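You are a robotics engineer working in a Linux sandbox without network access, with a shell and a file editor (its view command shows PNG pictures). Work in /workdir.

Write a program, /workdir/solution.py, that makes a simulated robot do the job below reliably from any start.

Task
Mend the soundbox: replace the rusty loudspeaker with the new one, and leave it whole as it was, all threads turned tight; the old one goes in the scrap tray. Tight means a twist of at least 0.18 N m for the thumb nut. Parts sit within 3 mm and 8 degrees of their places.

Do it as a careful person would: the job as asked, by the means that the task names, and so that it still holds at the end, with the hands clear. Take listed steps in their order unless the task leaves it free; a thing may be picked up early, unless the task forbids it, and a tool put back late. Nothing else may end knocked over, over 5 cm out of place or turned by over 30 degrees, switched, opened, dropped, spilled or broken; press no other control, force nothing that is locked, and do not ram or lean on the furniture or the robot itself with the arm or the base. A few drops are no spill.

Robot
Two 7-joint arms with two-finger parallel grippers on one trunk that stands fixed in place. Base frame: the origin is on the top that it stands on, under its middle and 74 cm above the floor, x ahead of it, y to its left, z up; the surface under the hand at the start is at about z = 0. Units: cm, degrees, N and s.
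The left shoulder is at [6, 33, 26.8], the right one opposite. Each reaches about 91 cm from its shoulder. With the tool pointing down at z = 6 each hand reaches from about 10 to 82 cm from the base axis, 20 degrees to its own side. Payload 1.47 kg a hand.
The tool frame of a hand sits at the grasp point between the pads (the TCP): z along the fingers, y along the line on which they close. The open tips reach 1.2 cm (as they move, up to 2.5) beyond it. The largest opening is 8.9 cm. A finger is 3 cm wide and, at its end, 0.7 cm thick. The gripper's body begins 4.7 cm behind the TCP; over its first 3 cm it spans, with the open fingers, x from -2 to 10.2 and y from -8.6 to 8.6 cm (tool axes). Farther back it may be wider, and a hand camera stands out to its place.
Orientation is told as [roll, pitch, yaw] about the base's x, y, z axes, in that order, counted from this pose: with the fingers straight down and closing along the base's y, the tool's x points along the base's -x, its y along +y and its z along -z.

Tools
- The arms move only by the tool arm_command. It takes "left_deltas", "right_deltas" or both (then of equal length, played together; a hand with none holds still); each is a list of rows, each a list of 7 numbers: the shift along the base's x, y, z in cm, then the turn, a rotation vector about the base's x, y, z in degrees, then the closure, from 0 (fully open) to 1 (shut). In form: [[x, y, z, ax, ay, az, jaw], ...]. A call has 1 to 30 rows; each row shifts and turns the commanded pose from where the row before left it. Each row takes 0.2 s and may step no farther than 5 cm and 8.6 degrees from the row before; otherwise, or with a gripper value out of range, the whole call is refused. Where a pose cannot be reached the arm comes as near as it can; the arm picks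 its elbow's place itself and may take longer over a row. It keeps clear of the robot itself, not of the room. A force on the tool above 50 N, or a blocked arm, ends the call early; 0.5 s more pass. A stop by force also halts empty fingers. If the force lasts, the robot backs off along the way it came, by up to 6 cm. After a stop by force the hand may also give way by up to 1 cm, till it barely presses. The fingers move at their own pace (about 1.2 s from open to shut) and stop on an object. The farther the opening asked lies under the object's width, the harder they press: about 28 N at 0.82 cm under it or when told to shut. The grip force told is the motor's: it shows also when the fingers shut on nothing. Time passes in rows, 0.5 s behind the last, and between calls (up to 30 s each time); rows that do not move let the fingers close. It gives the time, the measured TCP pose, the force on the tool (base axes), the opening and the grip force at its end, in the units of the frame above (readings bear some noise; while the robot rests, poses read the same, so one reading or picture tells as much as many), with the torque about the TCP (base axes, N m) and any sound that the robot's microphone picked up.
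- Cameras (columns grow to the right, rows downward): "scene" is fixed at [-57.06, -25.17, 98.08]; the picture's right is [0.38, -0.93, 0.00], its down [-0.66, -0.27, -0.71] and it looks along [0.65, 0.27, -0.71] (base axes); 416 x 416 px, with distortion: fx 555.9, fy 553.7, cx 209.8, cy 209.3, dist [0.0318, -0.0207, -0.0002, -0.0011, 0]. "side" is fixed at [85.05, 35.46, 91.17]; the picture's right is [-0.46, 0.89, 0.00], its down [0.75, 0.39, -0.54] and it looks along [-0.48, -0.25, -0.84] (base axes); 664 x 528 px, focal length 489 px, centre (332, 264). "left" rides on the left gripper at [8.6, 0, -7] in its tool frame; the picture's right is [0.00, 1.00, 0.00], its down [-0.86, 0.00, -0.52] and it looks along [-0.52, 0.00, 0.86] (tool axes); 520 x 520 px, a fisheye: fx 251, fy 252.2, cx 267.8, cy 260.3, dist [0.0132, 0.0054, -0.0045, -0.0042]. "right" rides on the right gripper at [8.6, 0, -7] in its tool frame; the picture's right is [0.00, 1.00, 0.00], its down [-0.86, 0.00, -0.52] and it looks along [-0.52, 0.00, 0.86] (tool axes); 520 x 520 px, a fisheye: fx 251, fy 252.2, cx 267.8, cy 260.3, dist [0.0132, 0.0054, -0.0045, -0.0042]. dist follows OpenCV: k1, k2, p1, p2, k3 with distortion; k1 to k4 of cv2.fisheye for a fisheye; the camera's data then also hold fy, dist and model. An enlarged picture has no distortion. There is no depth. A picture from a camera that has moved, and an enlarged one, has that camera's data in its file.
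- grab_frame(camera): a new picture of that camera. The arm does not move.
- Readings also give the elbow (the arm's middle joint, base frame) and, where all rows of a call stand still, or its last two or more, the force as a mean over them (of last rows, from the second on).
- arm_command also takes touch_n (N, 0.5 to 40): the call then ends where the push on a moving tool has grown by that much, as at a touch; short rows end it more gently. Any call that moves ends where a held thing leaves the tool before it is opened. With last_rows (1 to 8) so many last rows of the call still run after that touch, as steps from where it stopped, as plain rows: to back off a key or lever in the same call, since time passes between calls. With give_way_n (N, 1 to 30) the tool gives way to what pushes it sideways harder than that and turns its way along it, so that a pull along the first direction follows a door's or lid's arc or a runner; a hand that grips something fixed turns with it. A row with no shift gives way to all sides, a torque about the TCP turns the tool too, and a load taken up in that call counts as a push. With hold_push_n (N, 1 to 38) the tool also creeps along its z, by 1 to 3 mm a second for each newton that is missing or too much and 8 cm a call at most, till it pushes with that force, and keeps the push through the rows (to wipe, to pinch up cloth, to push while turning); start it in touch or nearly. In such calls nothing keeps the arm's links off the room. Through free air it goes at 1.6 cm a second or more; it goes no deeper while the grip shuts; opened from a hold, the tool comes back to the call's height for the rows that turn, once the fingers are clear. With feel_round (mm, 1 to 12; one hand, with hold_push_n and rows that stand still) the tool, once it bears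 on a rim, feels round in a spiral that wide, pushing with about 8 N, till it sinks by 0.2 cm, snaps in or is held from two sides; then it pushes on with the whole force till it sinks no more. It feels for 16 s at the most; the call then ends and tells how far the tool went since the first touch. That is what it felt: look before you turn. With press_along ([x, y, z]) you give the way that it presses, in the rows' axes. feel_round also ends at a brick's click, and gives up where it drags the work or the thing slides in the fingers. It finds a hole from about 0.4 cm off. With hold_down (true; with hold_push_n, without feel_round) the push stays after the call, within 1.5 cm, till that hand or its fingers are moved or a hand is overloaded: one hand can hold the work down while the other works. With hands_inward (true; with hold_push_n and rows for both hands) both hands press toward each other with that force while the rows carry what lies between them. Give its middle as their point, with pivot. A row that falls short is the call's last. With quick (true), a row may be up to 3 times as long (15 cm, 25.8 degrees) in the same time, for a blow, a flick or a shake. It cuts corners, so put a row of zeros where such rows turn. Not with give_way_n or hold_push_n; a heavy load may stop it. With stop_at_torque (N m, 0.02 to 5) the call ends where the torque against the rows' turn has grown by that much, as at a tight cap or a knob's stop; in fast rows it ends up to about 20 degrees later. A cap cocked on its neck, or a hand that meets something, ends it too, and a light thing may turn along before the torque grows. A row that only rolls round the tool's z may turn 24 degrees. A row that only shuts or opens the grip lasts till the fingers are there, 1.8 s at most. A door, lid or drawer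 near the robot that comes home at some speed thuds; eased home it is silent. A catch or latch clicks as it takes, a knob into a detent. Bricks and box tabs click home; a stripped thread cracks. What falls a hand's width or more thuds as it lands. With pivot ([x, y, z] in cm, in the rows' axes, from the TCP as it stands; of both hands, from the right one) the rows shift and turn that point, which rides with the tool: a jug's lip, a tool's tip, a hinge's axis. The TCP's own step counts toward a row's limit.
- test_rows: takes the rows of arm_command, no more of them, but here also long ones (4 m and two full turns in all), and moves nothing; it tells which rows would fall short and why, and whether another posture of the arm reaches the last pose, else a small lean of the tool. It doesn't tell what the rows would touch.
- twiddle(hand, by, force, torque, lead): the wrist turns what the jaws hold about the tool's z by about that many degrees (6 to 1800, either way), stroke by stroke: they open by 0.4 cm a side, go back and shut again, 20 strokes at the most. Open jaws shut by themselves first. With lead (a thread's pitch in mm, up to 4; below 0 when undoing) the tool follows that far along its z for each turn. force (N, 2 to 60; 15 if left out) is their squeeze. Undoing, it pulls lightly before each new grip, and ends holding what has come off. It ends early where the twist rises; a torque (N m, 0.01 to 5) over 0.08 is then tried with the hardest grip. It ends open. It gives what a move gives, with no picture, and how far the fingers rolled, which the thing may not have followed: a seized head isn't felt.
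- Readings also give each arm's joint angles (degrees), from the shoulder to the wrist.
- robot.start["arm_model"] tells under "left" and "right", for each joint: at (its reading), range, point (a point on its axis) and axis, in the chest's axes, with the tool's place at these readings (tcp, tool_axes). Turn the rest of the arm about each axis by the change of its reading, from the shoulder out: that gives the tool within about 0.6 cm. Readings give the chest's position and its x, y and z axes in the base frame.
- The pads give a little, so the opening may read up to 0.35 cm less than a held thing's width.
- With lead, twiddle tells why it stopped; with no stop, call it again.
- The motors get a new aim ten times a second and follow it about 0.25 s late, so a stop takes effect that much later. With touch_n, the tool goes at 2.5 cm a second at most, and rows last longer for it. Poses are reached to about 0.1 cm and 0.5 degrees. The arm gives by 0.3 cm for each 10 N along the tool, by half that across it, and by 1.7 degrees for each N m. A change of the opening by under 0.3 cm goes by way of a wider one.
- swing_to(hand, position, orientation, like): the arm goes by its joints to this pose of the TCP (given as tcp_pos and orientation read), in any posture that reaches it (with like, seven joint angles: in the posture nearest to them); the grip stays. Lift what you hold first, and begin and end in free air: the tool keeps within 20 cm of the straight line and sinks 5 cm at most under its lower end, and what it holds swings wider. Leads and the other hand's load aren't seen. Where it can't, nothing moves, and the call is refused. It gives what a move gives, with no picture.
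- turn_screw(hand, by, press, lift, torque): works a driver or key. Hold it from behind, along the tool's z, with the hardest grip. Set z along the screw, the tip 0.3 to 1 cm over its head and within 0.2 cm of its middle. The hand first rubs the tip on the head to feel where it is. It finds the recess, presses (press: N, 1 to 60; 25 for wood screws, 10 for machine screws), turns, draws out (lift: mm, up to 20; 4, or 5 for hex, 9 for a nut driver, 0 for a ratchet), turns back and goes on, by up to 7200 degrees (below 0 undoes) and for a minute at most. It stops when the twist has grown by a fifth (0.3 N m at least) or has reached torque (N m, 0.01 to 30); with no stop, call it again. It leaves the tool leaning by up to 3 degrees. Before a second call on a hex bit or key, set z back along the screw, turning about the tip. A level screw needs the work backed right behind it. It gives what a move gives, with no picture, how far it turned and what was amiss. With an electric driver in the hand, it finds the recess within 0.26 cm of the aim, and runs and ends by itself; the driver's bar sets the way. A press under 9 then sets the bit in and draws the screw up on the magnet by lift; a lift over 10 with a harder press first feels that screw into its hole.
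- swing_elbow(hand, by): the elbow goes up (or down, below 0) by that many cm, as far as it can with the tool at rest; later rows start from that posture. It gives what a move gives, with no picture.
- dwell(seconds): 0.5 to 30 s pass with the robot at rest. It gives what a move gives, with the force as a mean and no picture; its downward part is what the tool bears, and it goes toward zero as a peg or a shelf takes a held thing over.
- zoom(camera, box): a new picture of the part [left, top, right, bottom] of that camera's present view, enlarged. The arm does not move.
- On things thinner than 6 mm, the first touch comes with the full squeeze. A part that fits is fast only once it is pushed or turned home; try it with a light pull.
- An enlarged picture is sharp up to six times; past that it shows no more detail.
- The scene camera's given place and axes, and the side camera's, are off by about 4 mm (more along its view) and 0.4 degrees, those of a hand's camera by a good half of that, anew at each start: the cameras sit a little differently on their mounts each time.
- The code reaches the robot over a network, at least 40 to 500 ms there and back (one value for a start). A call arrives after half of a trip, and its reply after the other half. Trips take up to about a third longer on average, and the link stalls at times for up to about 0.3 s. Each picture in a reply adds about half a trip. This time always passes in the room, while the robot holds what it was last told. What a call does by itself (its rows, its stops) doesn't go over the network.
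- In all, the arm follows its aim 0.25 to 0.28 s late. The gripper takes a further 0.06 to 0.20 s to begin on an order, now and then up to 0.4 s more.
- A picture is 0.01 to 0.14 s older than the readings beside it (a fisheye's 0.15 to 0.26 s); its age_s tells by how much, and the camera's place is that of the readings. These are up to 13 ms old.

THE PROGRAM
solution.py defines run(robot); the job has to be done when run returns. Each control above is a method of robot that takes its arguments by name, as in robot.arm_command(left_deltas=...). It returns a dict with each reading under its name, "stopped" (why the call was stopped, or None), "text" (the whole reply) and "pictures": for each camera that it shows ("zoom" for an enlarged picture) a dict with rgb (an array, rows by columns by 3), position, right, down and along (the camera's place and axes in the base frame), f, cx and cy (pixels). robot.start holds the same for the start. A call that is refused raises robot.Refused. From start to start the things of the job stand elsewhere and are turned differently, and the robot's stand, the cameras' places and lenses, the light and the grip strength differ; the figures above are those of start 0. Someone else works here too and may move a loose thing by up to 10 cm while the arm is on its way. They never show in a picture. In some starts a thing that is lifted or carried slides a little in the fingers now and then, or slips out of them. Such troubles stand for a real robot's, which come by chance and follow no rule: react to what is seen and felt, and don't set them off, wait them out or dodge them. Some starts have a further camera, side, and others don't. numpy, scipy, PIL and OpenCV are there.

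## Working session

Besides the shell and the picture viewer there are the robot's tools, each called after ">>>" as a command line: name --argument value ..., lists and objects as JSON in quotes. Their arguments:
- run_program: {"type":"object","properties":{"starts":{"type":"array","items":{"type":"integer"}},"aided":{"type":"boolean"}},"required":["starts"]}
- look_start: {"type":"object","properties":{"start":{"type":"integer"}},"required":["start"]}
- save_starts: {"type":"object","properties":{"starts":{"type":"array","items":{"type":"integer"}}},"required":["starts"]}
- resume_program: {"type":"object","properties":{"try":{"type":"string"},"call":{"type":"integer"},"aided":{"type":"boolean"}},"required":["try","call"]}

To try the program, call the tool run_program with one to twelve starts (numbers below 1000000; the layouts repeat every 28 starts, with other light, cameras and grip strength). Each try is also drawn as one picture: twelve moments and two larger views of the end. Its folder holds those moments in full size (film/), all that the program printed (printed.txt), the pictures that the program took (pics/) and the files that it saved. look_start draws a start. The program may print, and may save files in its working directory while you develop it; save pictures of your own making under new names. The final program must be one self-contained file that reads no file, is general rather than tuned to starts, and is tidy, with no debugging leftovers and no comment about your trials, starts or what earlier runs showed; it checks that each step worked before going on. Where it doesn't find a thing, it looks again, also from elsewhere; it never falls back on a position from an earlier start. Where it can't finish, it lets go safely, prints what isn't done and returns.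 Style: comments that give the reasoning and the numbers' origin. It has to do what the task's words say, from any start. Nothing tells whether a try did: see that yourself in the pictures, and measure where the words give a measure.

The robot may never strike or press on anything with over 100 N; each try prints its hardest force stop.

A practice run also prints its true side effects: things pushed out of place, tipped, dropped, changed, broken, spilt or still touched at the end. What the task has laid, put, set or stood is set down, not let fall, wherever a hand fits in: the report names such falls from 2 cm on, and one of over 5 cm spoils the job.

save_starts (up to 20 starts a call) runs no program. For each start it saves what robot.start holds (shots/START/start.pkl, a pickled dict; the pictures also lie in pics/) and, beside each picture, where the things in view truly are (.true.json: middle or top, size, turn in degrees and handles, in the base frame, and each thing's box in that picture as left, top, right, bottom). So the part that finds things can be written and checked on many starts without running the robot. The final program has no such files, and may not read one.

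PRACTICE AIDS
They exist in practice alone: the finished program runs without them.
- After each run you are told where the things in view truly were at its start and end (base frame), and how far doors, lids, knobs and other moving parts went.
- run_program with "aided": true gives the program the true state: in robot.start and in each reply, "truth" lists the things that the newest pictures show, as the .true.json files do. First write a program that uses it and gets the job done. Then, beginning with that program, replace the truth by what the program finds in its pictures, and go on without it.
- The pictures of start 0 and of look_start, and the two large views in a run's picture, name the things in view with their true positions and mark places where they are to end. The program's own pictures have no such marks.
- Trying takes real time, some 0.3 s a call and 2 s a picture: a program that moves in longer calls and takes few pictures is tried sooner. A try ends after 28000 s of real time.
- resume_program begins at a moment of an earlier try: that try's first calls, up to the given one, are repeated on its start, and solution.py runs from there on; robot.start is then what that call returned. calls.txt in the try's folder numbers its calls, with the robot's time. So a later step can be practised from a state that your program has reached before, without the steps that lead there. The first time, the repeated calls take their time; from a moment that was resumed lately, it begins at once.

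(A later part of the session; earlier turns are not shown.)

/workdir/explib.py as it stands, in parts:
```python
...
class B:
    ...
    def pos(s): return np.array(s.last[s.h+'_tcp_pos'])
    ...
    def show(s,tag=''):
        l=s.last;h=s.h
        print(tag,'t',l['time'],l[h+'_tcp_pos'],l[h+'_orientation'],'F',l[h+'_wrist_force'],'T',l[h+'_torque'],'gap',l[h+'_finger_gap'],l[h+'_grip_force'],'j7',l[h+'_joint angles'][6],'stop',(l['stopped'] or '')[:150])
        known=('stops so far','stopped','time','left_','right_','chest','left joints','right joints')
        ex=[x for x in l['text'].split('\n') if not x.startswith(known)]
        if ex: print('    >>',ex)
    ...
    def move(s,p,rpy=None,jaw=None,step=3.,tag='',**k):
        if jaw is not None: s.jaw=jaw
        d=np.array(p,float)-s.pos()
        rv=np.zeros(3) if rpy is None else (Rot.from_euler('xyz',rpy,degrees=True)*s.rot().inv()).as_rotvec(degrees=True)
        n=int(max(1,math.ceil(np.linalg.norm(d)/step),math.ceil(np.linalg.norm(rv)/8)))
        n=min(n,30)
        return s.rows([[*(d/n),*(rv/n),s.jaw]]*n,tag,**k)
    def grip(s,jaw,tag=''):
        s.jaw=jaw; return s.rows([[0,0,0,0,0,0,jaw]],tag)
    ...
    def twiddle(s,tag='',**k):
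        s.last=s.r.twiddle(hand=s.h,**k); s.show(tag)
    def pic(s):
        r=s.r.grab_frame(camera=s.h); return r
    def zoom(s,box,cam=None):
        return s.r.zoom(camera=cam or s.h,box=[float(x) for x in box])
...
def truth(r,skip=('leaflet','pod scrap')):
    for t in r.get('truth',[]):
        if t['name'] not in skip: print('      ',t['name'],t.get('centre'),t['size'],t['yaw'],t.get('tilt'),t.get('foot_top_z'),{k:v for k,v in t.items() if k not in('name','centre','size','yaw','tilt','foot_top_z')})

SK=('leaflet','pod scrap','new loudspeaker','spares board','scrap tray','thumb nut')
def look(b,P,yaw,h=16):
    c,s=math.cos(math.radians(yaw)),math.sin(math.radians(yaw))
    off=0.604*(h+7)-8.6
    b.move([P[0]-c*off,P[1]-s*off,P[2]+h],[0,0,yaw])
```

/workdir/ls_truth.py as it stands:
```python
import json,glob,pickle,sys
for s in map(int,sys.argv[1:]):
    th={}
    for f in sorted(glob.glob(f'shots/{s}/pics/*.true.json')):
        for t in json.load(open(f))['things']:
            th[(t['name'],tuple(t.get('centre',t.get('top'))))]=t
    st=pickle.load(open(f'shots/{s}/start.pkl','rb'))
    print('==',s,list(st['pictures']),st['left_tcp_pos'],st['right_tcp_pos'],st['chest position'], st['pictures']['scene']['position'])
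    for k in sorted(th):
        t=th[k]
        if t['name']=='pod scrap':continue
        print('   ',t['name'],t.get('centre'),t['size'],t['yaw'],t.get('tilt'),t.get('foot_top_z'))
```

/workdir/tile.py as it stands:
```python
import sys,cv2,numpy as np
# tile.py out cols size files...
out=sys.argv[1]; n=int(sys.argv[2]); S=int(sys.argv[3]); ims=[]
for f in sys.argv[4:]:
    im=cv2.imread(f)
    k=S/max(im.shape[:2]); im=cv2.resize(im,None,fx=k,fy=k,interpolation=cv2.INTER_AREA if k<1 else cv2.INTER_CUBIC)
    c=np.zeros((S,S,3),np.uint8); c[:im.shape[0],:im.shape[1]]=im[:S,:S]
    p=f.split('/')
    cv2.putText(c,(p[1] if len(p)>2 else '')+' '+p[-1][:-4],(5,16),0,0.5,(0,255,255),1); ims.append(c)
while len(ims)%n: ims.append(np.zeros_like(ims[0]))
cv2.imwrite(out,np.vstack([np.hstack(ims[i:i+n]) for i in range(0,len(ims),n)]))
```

View /workdir/v/a.png

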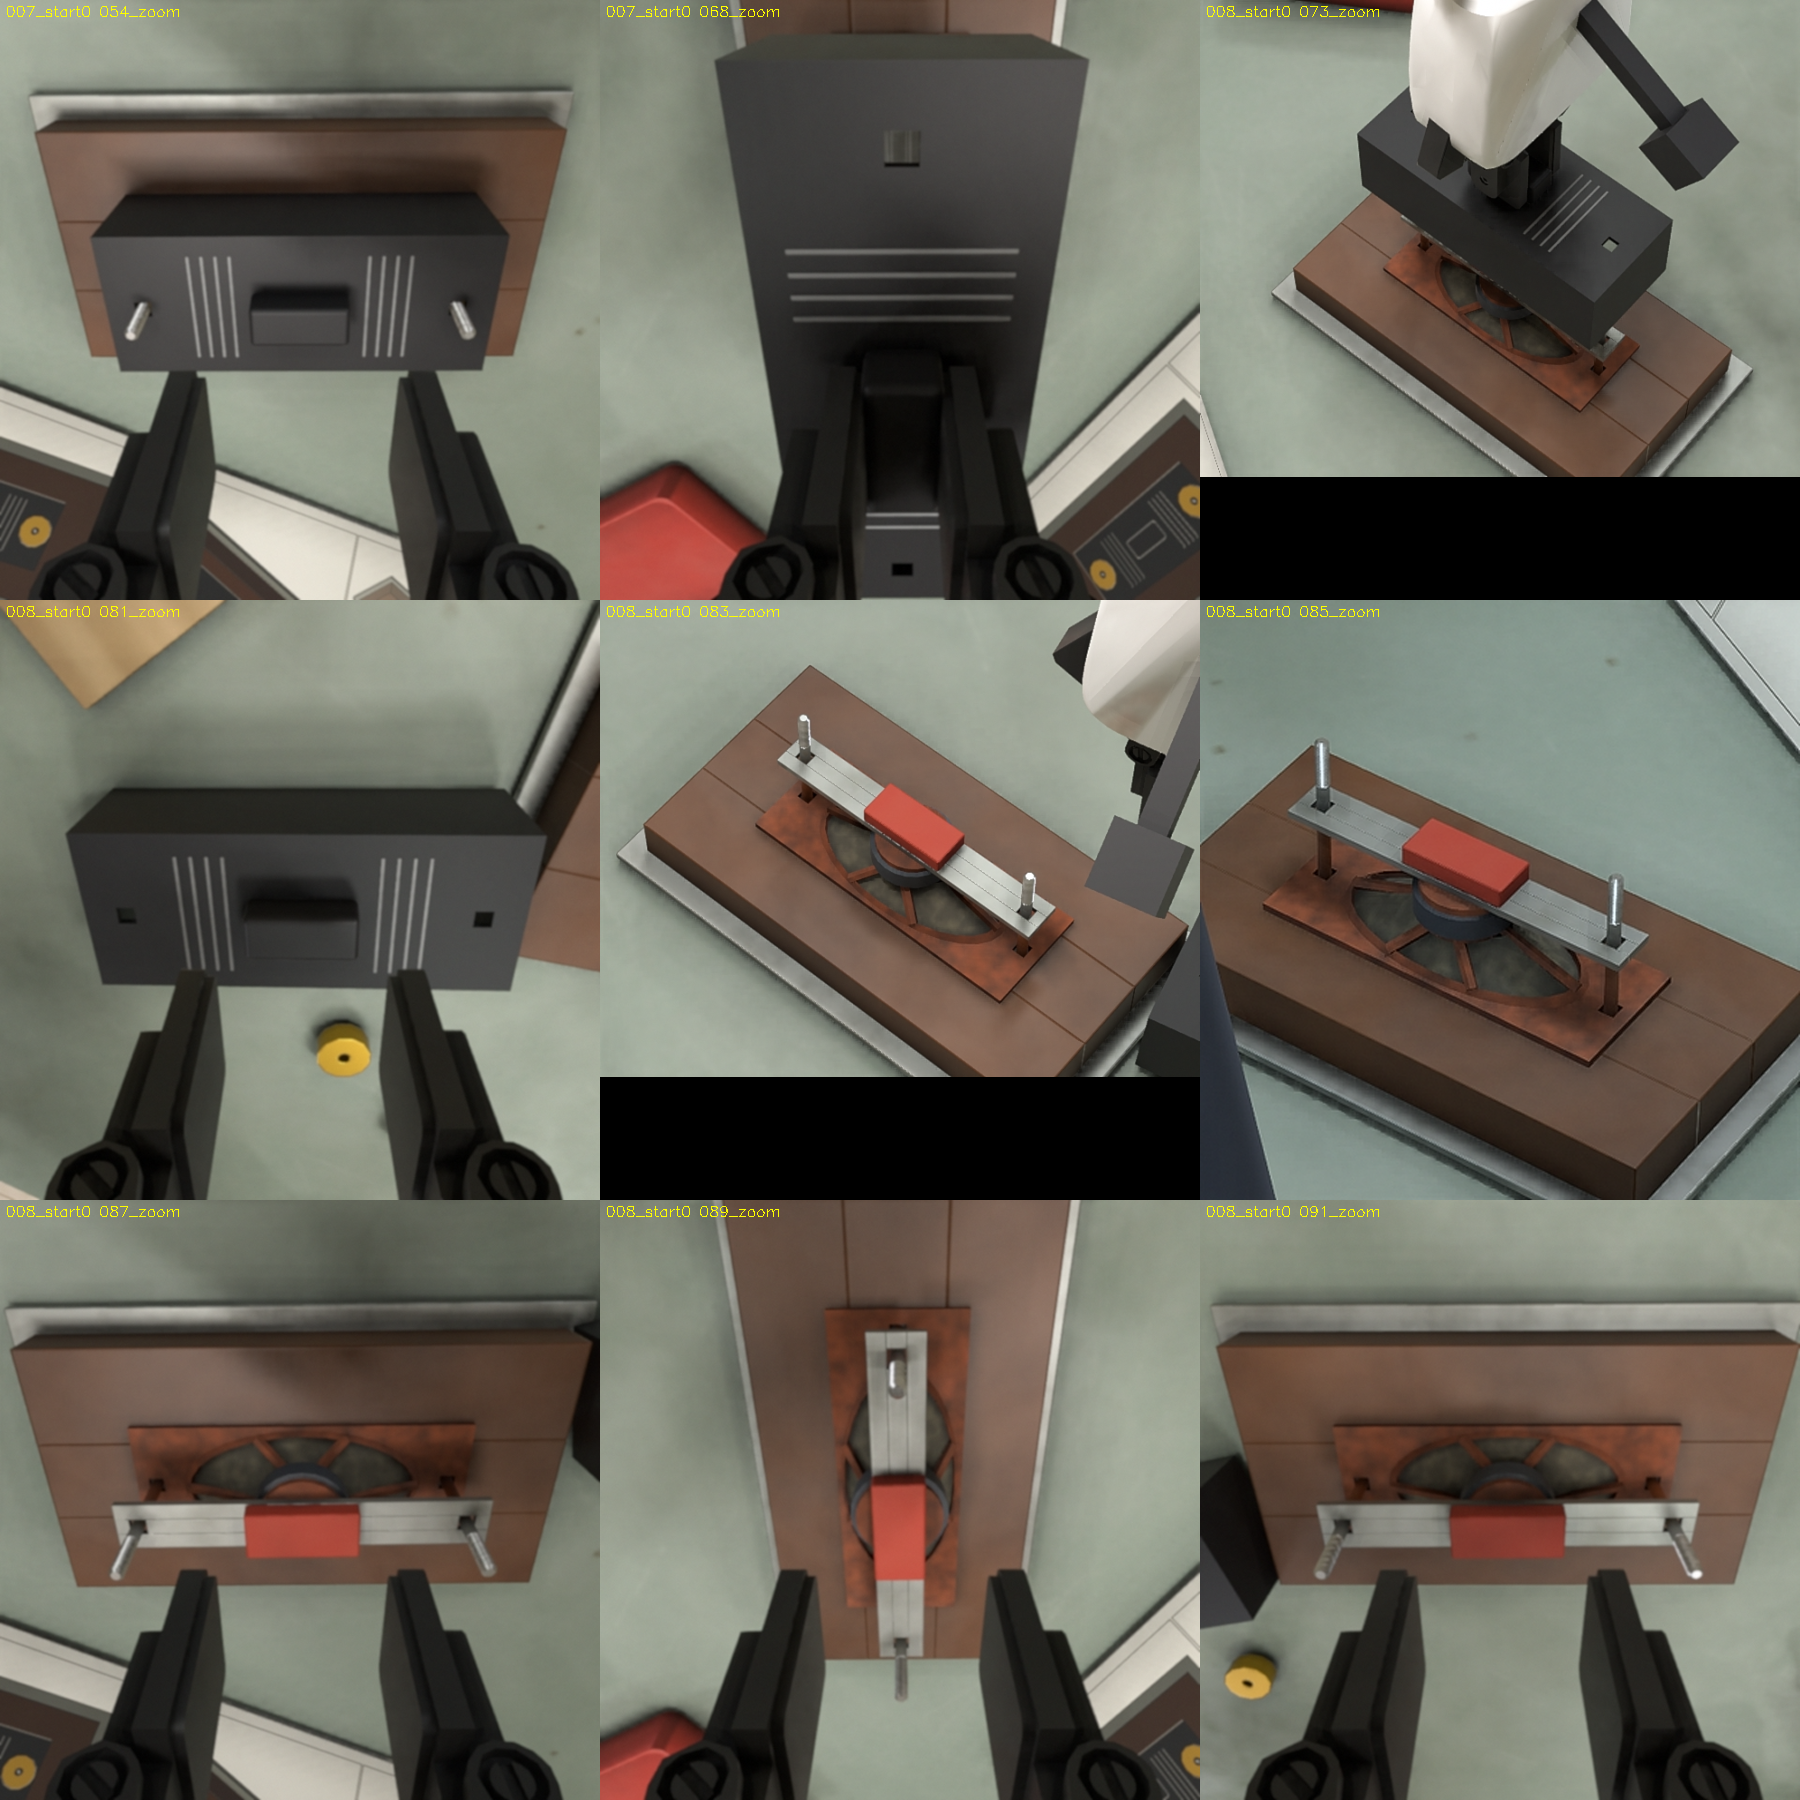

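```bash
cd /workdir; cat explib.py > solution.py; cat >> solution.py <<'E'
def T(r,name): return [t for t in r['truth'] if t['name']==name]
def run(robot):
    b=B(robot); b.jaw=1
    b.last=robot.dwell(seconds=0.5)
    b.move([37,36,18],[0,0,-103]); b.move([37,36,8]); b.move([37,36,6.5],step=0.1,touch_n=2,tag='cover down')
    b.grip(0.62); b.move([37,36,16])
    b.move([38.15,12.8,14],[0,0,-102.5]); b.move([38.15,12.8,8.65],step=1); b.move([38.15,12.8,8.65],step=1)
    b.grip(1,'strap'); b.zoom([150,140,385,375]); b.move([38.15,12.8,13],step=0.5); b.zoom([150,140,385,375])
    b.move([26,12,13]); b.move([26,12,3.4]); b.move([26,12,2],step=0.1,touch_n=2,tag='strap down')
    b.grip(0.62); b.move([26,12,14])
    for yaw in(-103,-193):
        look(b,[26,12,0.2],yaw,11); b.zoom([150,140,385,375])
    b.move([26,12,14])
    for yaw in(-193,-103):
        look(b,[38.2,12.8,4],yaw,11); b.zoom([150,140,385,375])
    b.move([38.2,12.8,14],[0,0,-103],jaw=0.4); b.move([38.2,12.8,7.1],step=1); b.move([38.2,12.8,7.1],step=1)
    b.zoom([150,140,385,375])
    b.grip(1,'old'); b.move([38.2,12.8,14.5],step=0.5); b.zoom([150,140,385,375]); truth(b.pic(),SK)
    b.move([15,-10,15],[0,0,-161]); b.move([15,-10,6]); b.move([15,-10,3.5],step=0.1,touch_n=2,tag='old down')
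    b.grip(0.4); b.move([15,-10,18]); b.zoom([120,110,415,405])
    b.move([38,12,18])
    for yaw in(-193,-103):
        look(b,[38.2,12.8,4],yaw,11); b.zoom([150,140,385,375])
    b.move([38,12,18])
    for yaw,h in((-136,14),(-226,11),(-181,11),(-91,11)):
        look(b,[60.2,37.6,2.3],yaw,h); b.zoom([150,140,385,375])
    truth(b.pic(),())
E
```

```text
(no output)
```

>>> resume_program --try "007_start0" --call 55 --aided true

```text
start 0: the program ran to its end; ended at 531 s after 56 calls; force stops 0; side effects: none; picture: runs/009_start0/film.png
truly, at the start (base frame, cm): speaker panel middle [38.3, 12.7, 4.5], turned -103.0 degrees; new loudspeaker middle [60.2, 37.6, 2.3], turned -136.0 degrees; rear cover middle [38.3, 12.7, 5.7], turned -103.0 degrees; thumb nut middle [39.6, 18.4, 8.0], turned -103.0 degrees; thumb nut middle [36.9, 6.9, 8.0], turned -103.0 degrees; pod scrap top [13.4, -10.3, 0.4], turned -161.0 degrees; leaflet middle [60.2, -2.1, 13.3], turned -132.0 degrees; spares board middle [53.3, 40.2, 0.8], turned -147.0 degrees; scrap tray middle [13.4, -10.3, 1.5], turned -161.0 degrees
truly, at the end (base frame, cm): speaker panel middle [38.2, 12.8, 4.5], turned -103.0 degrees; new loudspeaker middle [60.2, 37.6, 2.3], turned -136.0 degrees; clamp strap middle [26.0, 11.9, 0.6], turned -102.0 degrees; rear cover middle [37.0, 35.9, 2.9], turned -103.0 degrees; thumb nut middle [28.0, 30.0, 0.8], turned -106.0 degrees; thumb nut middle [22.1, 26.0, 0.8], turned -35.0 degrees; rusty loudspeaker middle [14.9, -10.0, 2.0], turned -160.0 degrees; pod scrap top [13.4, -10.3, 0.4], turned -161.0 degrees; spares board middle [53.3, 40.2, 0.8], turned -147.0 degrees; leaflet middle [60.2, -2.1, 13.3], turned -132.0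 degrees; scrap tray middle [13.4, -10.3, 1.5], turned -161.0 degrees
.4, -0.4] T [0.0, -0.01, 0.02] gap 3.59 28.1 j7 97.9 stop 
 t 499.6 [14.91, -10.03, 5.97] [0.0, 0.1, -160.9] F [0.0, -0.4, -1.4] T [0.01, 0.0, 0.0] gap 3.59 28.0 j7 111.5 stop 
old down t 503.3 [14.94, -9.95, 4.76] [-0.1, 0.1, -160.8] F [0.6, 0.7, -2.2] T [-0.04, -0.01, -0.01] gap 3.59 27.6 j7 113.3 stop stopped in row 15 (left hand): the force on the tool changed by as much as was asked; the commanded pose now lies on the row's line, as far along as t
 t 504.8 [14.94, -9.95, 4.76] [-0.1, 0.1, -160.8] F [-0.7, 0.4, -0.1] T [-0.01, 0.02, 0.04] gap 5.29 0.0 j7 113.3 stop 
 t 506.6 [15.05, -10.05, 17.93] [-0.1, 0.1, -160.8] F [0.6, -0.1, 0.3] T [-0.01, 0.0, 0.0] gap 5.29 0.2 j7 94.7 stop 
 t 510.0 [38.01, 12.0, 18.0] [0.0, -0.1, -160.8] F [0.1, 0.1, 0.1] T [0.01, 0.02, 0.01] gap 5.29 0.1 j7 47.5 stop 
 t 511.9 [40.45, 12.31, 15.06] [0.0, 0.4, 166.7] F [-1.3, 0.8, -0.1] T [0.02, -0.01, 0.0] gap 5.29 0.0 j7 15.5 stop 
 t 515.4 [38.75, 15.12, 14.98] [-0.2, -0.2, -102.7] F [0.2, 0.3, 0.0] T [0.0, -0.01, 0.0] gap 5.29 0.1 j7 100.1 stop 
 t 517.0 [37.97, 11.99, 17.94] [-0.2, -0.2, -102.9] F [-0.1, -0.4, 0.1] T [0.02, -0.02, -0.02] gap 5.29 0.2 j7 103.9 stop 
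 t 520.4 [63.27, 40.38, 16.31] [-0.1, 0.0, -136.1] F [1.5, 0.1, -0.6] T [-0.01, 0.04, -0.02] gap 5.29 0.1 j7 38.5 stop 
 t 523.9 [61.75, 35.97, 13.23] [-0.1, 0.1, 134.0] F [0.5, 0.0, 0.0] T [0.0, -0.02, 0.01] gap 5.29 0.2 j7 -42.5 stop 
 t 526.3 [62.47, 37.52, 13.38] [0.2, 0.0, 179.1] F [-0.5, 0.5, -0.3] T [-0.01, -0.01, 0.03] gap 5.29 0.1 j7 -1.0 stop 
 t 529.9 [60.22, 39.98, 13.26] [0.0, 0.2, -91.0] F [-0.1, -0.2, 0.1] T [0.06, 0.04, 0.02] gap 5.29 0.1 j7 81.5 stop 
       speaker panel [38.2, 12.8, 4.5] [23.0, 13.0, 9.0] -103.0 0 [0.0, 9.0] {}
       new loudspeaker [60.2, 37.6, 2.3] [13.4, 5.0, 3.1] -136.0 21 [0.0, 4.7] {}
       clamp strap [26.0, 11.9, 0.6] [13.4, 1.8, 1.1] -102.0 0 [0.0, 1.1] {}
       rear cover [37.0, 35.9, 2.9] [14.6, 5.9, 5.8] -103.0 0 [0.0, 5.9] {}
       thumb nut [28.0, 30.0, 0.8] [2.6, 2.6, 1.5] -106.0 0 [0.0, 1.5] {}
       thumb nut [22.1, 26.0, 0.8] [2.6, 2.6, 1.5] -35.0 0 [0.0, 1.5] {}
       rusty loudspeaker [14.9, -10.0, 2.0] [13.4, 5.0, 3.1] -160.0 0 [0.4, 3.5] {}
       pod scrap None [19.4, 12.4] -161.0 None None {'top': [13.4, -10.3, 0.4]}
       spares board [53.3, 40.2, 0.8] [17.0, 9.0, 1.6] -147.0 0 [0.0, 1.6] {}
       leaflet [60.2, -2.1, 13.3] [42.0, 19.3, 26.5] -132.0 0 [0.0, 26.5] {}
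       scrap tray [13.4, -10.3, 1.5] [20.0, 13.0, 3.0] -161.0 0 [0.0, 3.0] {}
```

```bash
cd /workdir; tail -1 runs/009_start0/calls.txt; grep -E "^(cover|strap|old)" runs/009_start0/printed.txt | cut -c1-150;  python3 tile.py v/a.png 5 400 $(ls runs/009*/pics/*zoom.png | tail -15)
```

```text
111 530.6 s grab_frame
cover down t 448.8 [37.02, 35.91, 7.22] [0.1, -0.1, -102.8] F [-0.5, 0.8, 0.3] T [0.11, 0.03, -0.02] gap 1.6 27.9 j7 66.2 stop stopped in row 9 (left 
strap t 459.0 [38.16, 12.87, 8.68] [0.0, 0.1, -102.3] F [0.2, -0.6, 0.1] T [-0.01, 0.0, 0.02] gap 1.75 27.8 j7 106.5 stop 
strap down t 468.3 [26.01, 12.02, 2.79] [0.0, 0.1, -102.3] F [0.0, -0.7, 0.8] T [-0.08, 0.0, 0.01] gap 1.75 27.8 j7 107.9 stop stopped in row 9 (left 
old t 490.5 [38.18, 12.81, 7.13] [0.0, 0.0, -103.1] F [0.6, 1.1, -0.1] T [0.13, -0.01, 0.01] gap 3.59 28.6 j7 108.8 stop 
old down t 503.3 [14.94, -9.95, 4.76] [-0.1, 0.1, -160.8] F [0.6, 0.7, -2.2] T [-0.04, -0.01, -0.01] gap 3.59 27.6 j7 113.3 stop stopped in row 15 (le
```

View /workdir/v/a.png

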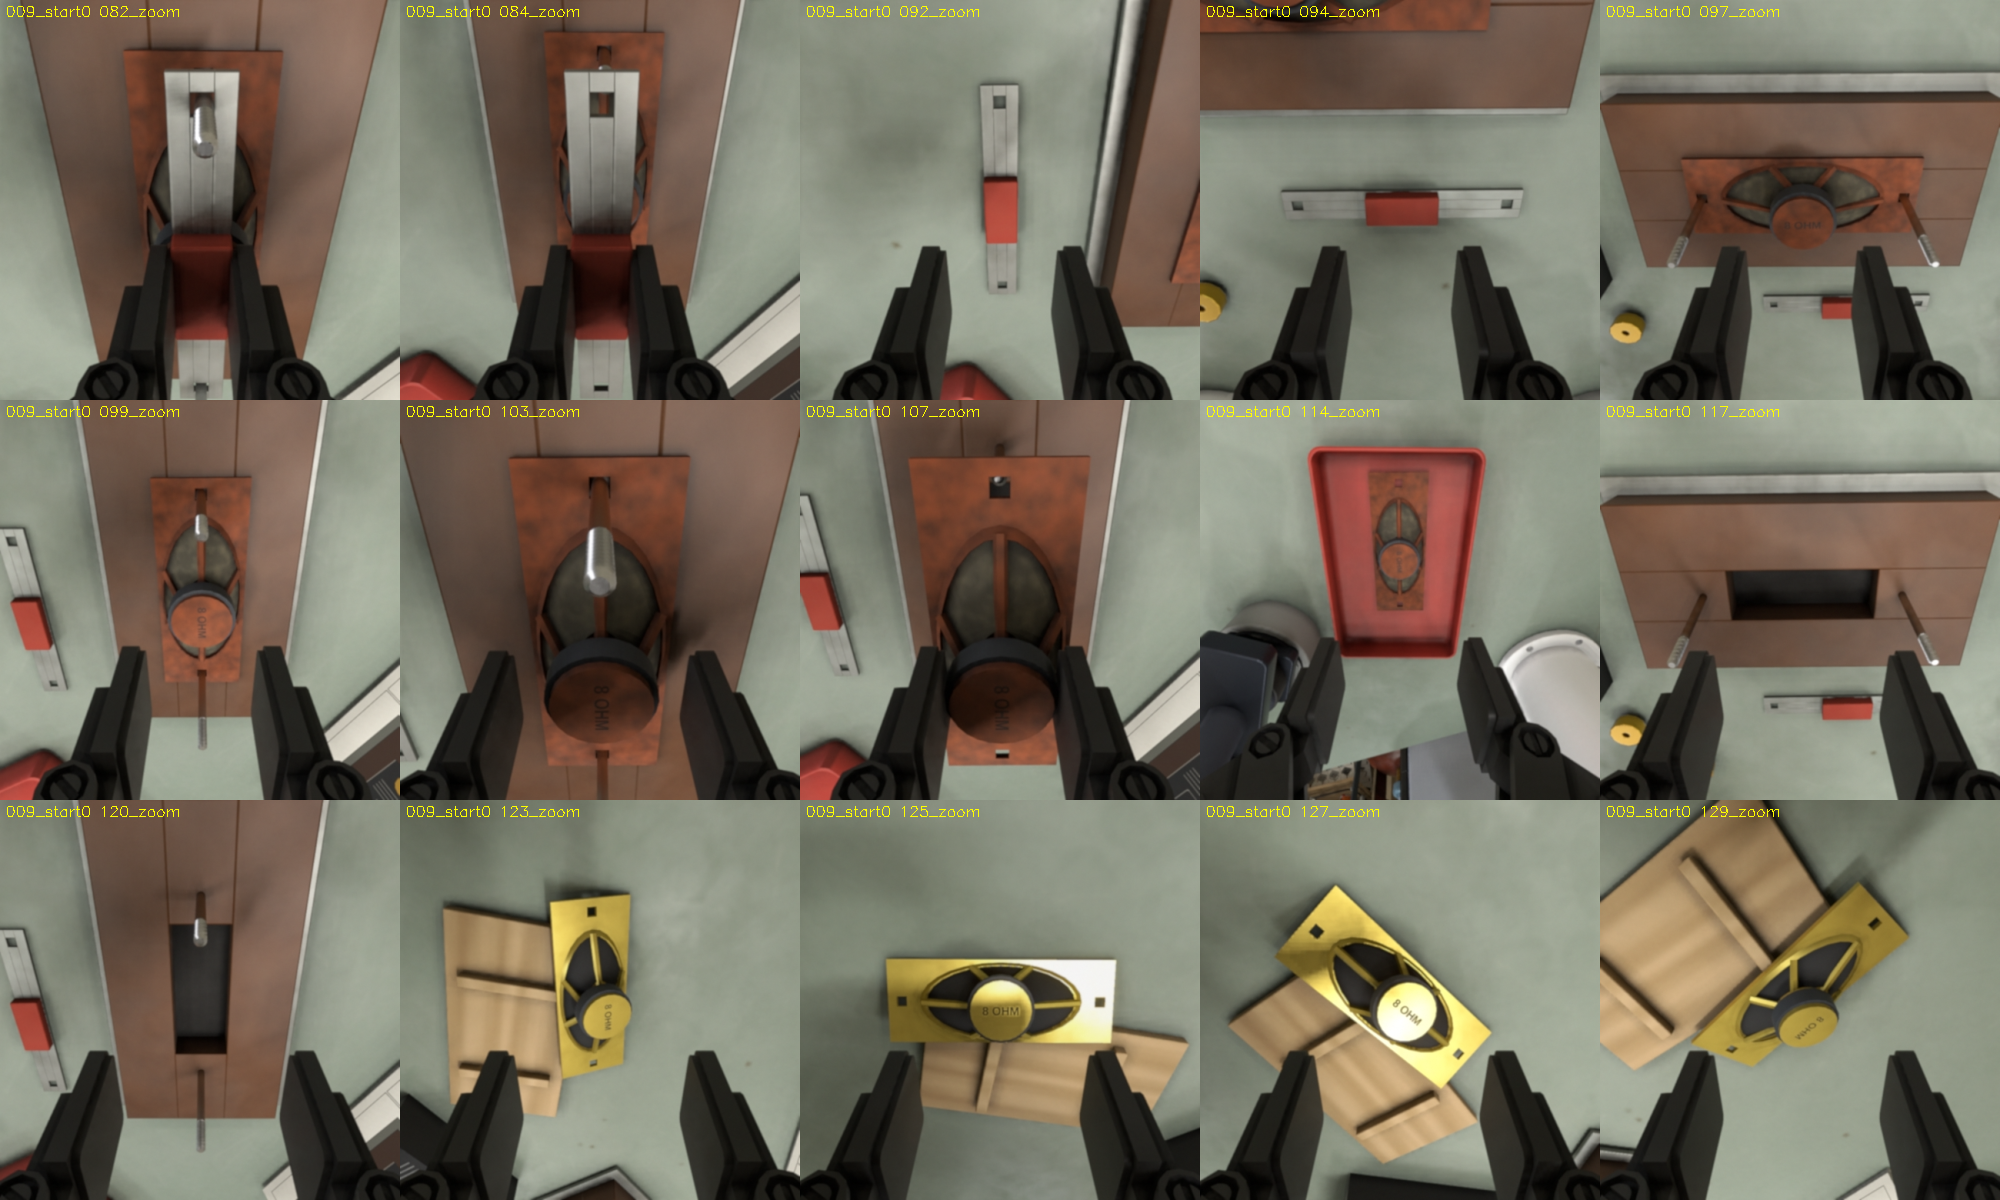

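```bash
cd /workdir; cat explib.py > solution.py; cat >> solution.py <<'E'
S2=('leaflet','pod scrap','new loudspeaker','spares board','scrap tray','clamp strap','rusty loudspeaker')
def run(robot):
    b=B(robot); b.jaw=0.55
    b.last=robot.dwell(seconds=0.5)
    b.twiddle(by=-1800,lead=-1,tag='undo')
    b.jaw=1
    b.move(b.pos()+[0,0,2],step=1)
    b.move([39.5,18.5,13],[0,0,-193])
    b.zoom([210,240,330,360]); truth(b.pic(),S2)
    for dx in (0.3,0.2,0.1,0):
        b.move([39.5+dx,18.5,12.2]);b.move([39.5+dx,18.5,12.2])
        b.move([39.5+dx,18.5,10.5],step=0.1,touch_n=3,tag='down %.1f'%dx)
    b.zoom([210,240,330,360]); truth(b.pic(),S2)
    for i in range(6):
        b.twiddle(by=1800,lead=1,torque=0.25,tag='do')
        truth(b.pic(),S2)
        if b.last['stopped']: print(b.last['text'].split('chest axes')[1]); break
    b.zoom([210,240,330,360])
E
```

```text
(no output)
```

>>> resume_program --try "005_start0" --call 14 --aided true

```text
start 0: the program ran to its end; ended at 378 s after 27 calls; force stops 0; side effects: none; picture: runs/010_start0/film.png
truly, at the start (base frame, cm): speaker panel middle [38.3, 12.7, 4.5], turned -103.0 degrees; new loudspeaker middle [60.2, 37.6, 2.3], turned -136.0 degrees; rear cover middle [38.3, 12.7, 5.7], turned -103.0 degrees; thumb nut middle [39.6, 18.4, 8.0], turned -103.0 degrees; thumb nut middle [36.9, 6.9, 8.0], turned -103.0 degrees; pod scrap top [13.4, -10.3, 0.4], turned -161.0 degrees; leaflet middle [60.2, -2.1, 13.3], turned -132.0 degrees; spares board middle [53.3, 40.2, 0.8], turned -147.0 degrees; scrap tray middle [13.4, -10.3, 1.5], turned -161.0 degrees
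truly, at the end (base frame, cm): speaker panel middle [38.2, 12.8, 4.5], turned -103.0 degrees; new loudspeaker middle [60.2, 37.6, 2.3], turned -136.0 degrees; rear cover middle [38.2, 12.8, 5.7], turned -103.0 degrees; thumb nut middle [39.5, 18.5, 8.0], turned -103.0 degrees; thumb nut middle [36.9, 7.0, 8.0], turned -102.0 degrees; pod scrap top [13.4, -10.3, 0.4], turned -161.0 degrees; spares board middle [53.3, 40.2, 0.8], turned -147.0 degrees; leaflet middle [60.2, -2.1, 13.3], turned -132.0 degrees; scrap tray middle [13.4, -10.3, 1.5], turned -161.0 degrees
sked; the commanded pose now lies on the row's line, as far along as th
 t 215.7 [39.44, 18.52, 12.18] [-0.2, 0.8, 20.6] F [0.6, -0.7, -0.7] T [0.01, -0.01, 0.03] gap 2.59 28.1 j7 175.1 stop 
 t 216.7 [39.45, 18.52, 12.18] [-0.2, 0.8, 20.6] F [0.1, -0.1, -0.6] T [0.0, -0.02, -0.05] gap 2.59 27.7 j7 175.1 stop 
down 0.0 t 221.1 [39.45, 18.53, 10.59] [-0.2, 0.8, 20.6] F [-0.6, -0.4, 0.0] T [-0.01, -0.05, 0.03] gap 2.59 27.9 j7 175.0 stop stopped in row 17 (left hand): the force on the tool changed by as much as was asked; the commanded pose now lies on the row's line, as far along as t
       speaker panel [38.2, 12.8, 4.5] [23.0, 13.0, 9.0] -103.0 0 [0.0, 9.0] {}
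       rear cover [38.2, 12.8, 5.8] [14.6, 5.9, 5.8] -102.0 0 [2.8, 8.8] {}
       thumb nut [39.5, 18.5, 8.5] [2.6, 2.6, 1.5] 18.0 0 [7.7, 9.2] {}
       thumb nut [36.9, 7.0, 8.0] [2.6, 2.6, 1.5] -103.0 0 [7.3, 8.8] {}
do t 286.9 [39.51, 18.54, 10.32] [0.6, 0.5, 70.5] F [-0.3, -0.7, -0.1] T [-0.02, 0.01, -0.01] gap 3.88 0.1 j7 -89.5 stop 
    >> ['fingers rolled: 1210.0', 'strokes: 7']
       speaker panel [38.2, 12.8, 4.5] [23.0, 13.0, 9.0] -103.0 0 [0.0, 9.0] {}
       rear cover [38.2, 12.8, 5.8] [14.6, 5.9, 5.8] -102.0 0 [2.8, 8.8] {}
       thumb nut [39.5, 18.5, 8.2] [2.6, 2.6, 1.5] -113.0 0 [7.5, 9.0] {}
       thumb nut [36.9, 7.0, 8.0] [2.6, 2.6, 1.5] -102.0 0 [7.3, 8.8] {}
do t 349.4 [39.49, 18.51, 10.07] [0.8, 0.1, 0.4] F [-0.4, 0.1, 0.3] T [0.01, -0.02, 0.0] gap 3.98 0.1 j7 -155.4 stop 
    >> ['fingers rolled: 970.0', 'strokes: 6']
       speaker panel [38.2, 12.8, 4.5] [23.0, 13.0, 9.0] -103.0 0 [0.0, 9.0] {}
       rear cover [38.2, 12.8, 5.7] [14.6, 5.9, 5.8] -103.0 0 [2.8, 8.7] {}
       thumb nut [39.5, 18.5, 8.0] [2.6, 2.6, 1.5] -5.0 0 [7.3, 8.8] {}
       thumb nut [36.9, 7.0, 8.0] [2.6, 2.6, 1.5] -102.0 0 [7.3, 8.8] {}
do t 377.0 [39.48, 18.53, 10.08] [0.0, -0.7, 100.2] F [0.1, -0.4, 0.1] T [0.03, 0.02, -0.01] gap 3.9 0.1 j7 -56.8 stop the twist at the wrist rose to the torque asked for
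    >> ['fingers rolled: 124.0', 'strokes: 3']
       speaker panel [38.2, 12.8, 4.5] [23.0, 13.0, 9.0] -103.0 0 [0.0, 9.0] {}
       rear cover [38.2, 12.8, 5.7] [14.6, 5.9, 5.8] -103.0 0 [2.8, 8.7] {}
       thumb nut [39.5, 18.5, 8.0] [2.6, 2.6, 1.5] -103.0 0 [7.2, 8.7] {}
       thumb nut [36.9, 7.0, 8.0] [2.6, 2.6, 1.5] -102.0 0 [7.3, 8.8] {}
: [[1.0, 0.0, 0.0], [0.0, 1.0, 0.0], [0.0, 0.0, 1.0]]
fingers rolled: 124.0
strokes: 3
stopped: the twist at the wrist rose to the torque asked for
```

```bash
cd /workdir; cat runs/010_start0/printed.txt | cut -c1-200 | head -32
```

```text
undo t 199.4 [39.46, 18.52, 11.15] [-0.3, 0.6, -0.6] F [-0.1, -0.2, -0.4] T [0.0, 0.0, 0.0] gap 2.59 27.9 j7 171.9 stop it has come off its thread and is still held
    >> ['fingers rolled: -720.0', 'strokes: 5']
 t 200.6 [39.44, 18.52, 13.12] [-0.4, 0.7, -0.6] F [-0.4, 0.5, -0.3] T [0.01, -0.04, 0.02] gap 2.59 29.0 j7 169.8 stop 
 t 202.2 [39.51, 18.48, 13.08] [-0.2, 0.8, 20.7] F [-0.1, 0.6, -0.9] T [0.01, 0.0, -0.01] gap 2.59 27.8 j7 175.2 stop 
    >> ["left hand out of reach, approached as far as the arm can: row 4 (row 4: the arm would meet the robot's body; short by 0.0 cm and 8.0 degrees)"]
       speaker panel [38.2, 12.8, 4.5] [23.0, 13.0, 9.0] -103.0 0 [0.0, 9.0] {}
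       rear cover [38.2, 12.8, 5.8] [14.6, 5.9, 5.8] -102.0 0 [2.8, 8.8] {}
       thumb nut [39.5, 18.5, 11.0] [2.6, 2.6, 1.5] 18.0 1 [10.2, 11.7] {}
       thumb nut [36.9, 7.0, 8.0] [2.6, 2.6, 1.5] -102.0 0 [7.3, 8.8] {}
 t 203.9 [39.73, 18.56, 12.2] [-0.2, 0.9, 20.6] F [-0.3, 0.3, -0.9] T [0.01, 0.01, -0.02] gap 2.59 27.6 j7 174.8 stop 
 t 204.9 [39.86, 18.51, 12.19] [-0.2, 0.8, 20.6] F [0.3, 0.6, -0.3] T [0.0, 0.05, 0.02] gap 2.59 27.7 j7 174.9 stop 
down 0.3 t 206.8 [39.86, 18.44, 11.88] [-0.2, 0.8, 20.6] F [-0.4, -0.3, 0.6] T [-0.03, -0.02, 0.03] gap 2.59 27.9 j7 174.9 stop stopped in row 6 (left hand): the force on the tool changed by as much a
 t 207.8 [39.65, 18.51, 12.24] [-0.2, 0.8, 20.6] F [-0.6, 1.0, 0.5] T [0.02, -0.01, -0.01] gap 2.59 27.9 j7 174.9 stop 
 t 208.8 [39.76, 18.56, 12.11] [-0.2, 0.8, 20.6] F [-0.1, 0.3, -0.1] T [-0.04, 0.0, 0.01] gap 2.59 27.9 j7 174.8 stop 
down 0.2 t 210.8 [39.7, 18.54, 11.9] [-0.2, 0.8, 20.6] F [0.3, -0.9, 0.4] T [0.01, -0.02, 0.02] gap 2.59 27.8 j7 174.8 stop stopped in row 6 (left hand): the force on the tool changed by as much as wa
 t 211.8 [39.63, 18.5, 12.17] [-0.2, 0.8, 20.6] F [1.0, -0.1, -0.2] T [-0.02, 0.01, -0.02] gap 2.59 28.5 j7 175.0 stop 
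 t 212.8 [39.56, 18.47, 12.25] [-0.2, 0.8, 20.6] F [0.0, -0.2, -0.2] T [0.04, -0.02, -0.03] gap 2.59 28.0 j7 175.1 stop 
down 0.1 t 214.7 [39.65, 18.45, 11.87] [-0.2, 0.8, 20.6] F [0.1, -0.7, 0.3] T [-0.02, 0.02, 0.0] gap 2.59 28.0 j7 175.0 stop stopped in row 6 (left hand): the force on the tool changed by as much as w
 t 215.7 [39.44, 18.52, 12.18] [-0.2, 0.8, 20.6] F [0.6, -0.7, -0.7] T [0.01, -0.01, 0.03] gap 2.59 28.1 j7 175.1 stop 
 t 216.7 [39.45, 18.52, 12.18] [-0.2, 0.8, 20.6] F [0.1, -0.1, -0.6] T [0.0, -0.02, -0.05] gap 2.59 27.7 j7 175.1 stop 
down 0.0 t 221.1 [39.45, 18.53, 10.59] [-0.2, 0.8, 20.6] F [-0.6, -0.4, 0.0] T [-0.01, -0.05, 0.03] gap 2.59 27.9 j7 175.0 stop stopped in row 17 (left hand): the force on the tool changed by as much 
       speaker panel [38.2, 12.8, 4.5] [23.0, 13.0, 9.0] -103.0 0 [0.0, 9.0] {}
       rear cover [38.2, 12.8, 5.8] [14.6, 5.9, 5.8] -102.0 0 [2.8, 8.8] {}
       thumb nut [39.5, 18.5, 8.5] [2.6, 2.6, 1.5] 18.0 0 [7.7, 9.2] {}
       thumb nut [36.9, 7.0, 8.0] [2.6, 2.6, 1.5] -103.0 0 [7.3, 8.8] {}
do t 286.9 [39.51, 18.54, 10.32] [0.6, 0.5, 70.5] F [-0.3, -0.7, -0.1] T [-0.02, 0.01, -0.01] gap 3.88 0.1 j7 -89.5 stop 
    >> ['fingers rolled: 1210.0', 'strokes: 7']
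       speaker panel [38.2, 12.8, 4.5] [23.0, 13.0, 9.0] -103.0 0 [0.0, 9.0] {}
       rear cover [38.2, 12.8, 5.8] [14.6, 5.9, 5.8] -102.0 0 [2.8, 8.8] {}
       thumb nut [39.5, 18.5, 8.2] [2.6, 2.6, 1.5] -113.0 0 [7.5, 9.0] {}
       thumb nut [36.9, 7.0, 8.0] [2.6, 2.6, 1.5] -102.0 0 [7.3, 8.8] {}
do t 349.4 [39.49, 18.51, 10.07] [0.8, 0.1, 0.4] F [-0.4, 0.1, 0.3] T [0.01, -0.02, 0.0] gap 3.98 0.1 j7 -155.4 stop 
```

```bash
cd /workdir
cat explib.py > solution.py; cat >> solution.py <<'E'
import json
def wrap(a): return (a+180)%360-180
def run(robot):
    r=robot.start
    tr={t['name']+str(i if t['name']=='thumb nut' else ''):t for i,t in enumerate(r['truth'])}
    L=B(robot,'left'); Rr=B(robot,'right')
    rows={}
    for b,sg in((L,1),(Rr,-1)):
        p=b.pos(); n=5
        rows[b.h+'_deltas']=[[0,0,(40-p[2])/n,0,0,0,0]]*n
    r=robot.arm_command(**rows); L.last=Rr.last=r; L.show(); Rr.show()
    robot.grab_frame(camera='left');robot.grab_frame(camera='right')
    Rr.move([26,-28,40],[0,0,-20]); L.last=Rr.last
    L.move([26,28,40],[0,0,-45])
    for c in('left','right','scene'):
        r=robot.grab_frame(camera=c)
        for i,t in enumerate(r['truth']):
            if t['name']!='thumb nut': tr[t['name']]=t
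    json.dump(tr,open('truth.json','w'))
    Rr.last=L.last
    P=tr['speaker panel']; c=np.array(P['centre'][:2]); a=np.radians(P['yaw']); u=np.array([np.cos(a),np.sin(a)])
    sites=[('panel',c,7,P['yaw']),('nutA',c+5.9*u,10,P['yaw']),('nutB',c-5.9*u,10,P['yaw']),('new',tr['new loudspeaker']['centre'][:2],4.3,tr['new loudspeaker']['yaw']),('tray',tr['scrap tray']['centre'][:2],4.7,tr['scrap tray']['yaw'])]
    for b,sg,y0 in((L,1,-45),(Rr,-1,-20)):
        for name,xy,z,yaw in sites:
            az=math.degrees(math.atan2(xy[1]-33*sg,xy[0]-6))
            for k in (0,180):
                rel=wrap(yaw+k-az+180); y=rel+az-180
                d=np.array([xy[0],xy[1],20])-b.pos()
                rows=[[*(d/4),0,0,(y-y0)/4,0]]*4+[[0,0,z-20,0,0,0,0]]
                t=robot.test_rows(**{b.h+'_deltas':[[float(x) for x in r] for r in rows]})
                print('TEST',b.h,name,round(rel),round(float(np.hypot(xy[0]-6,xy[1]-33*sg))),repr(t['text']))
    print(t.keys())
E
```

```text
(no output)
```

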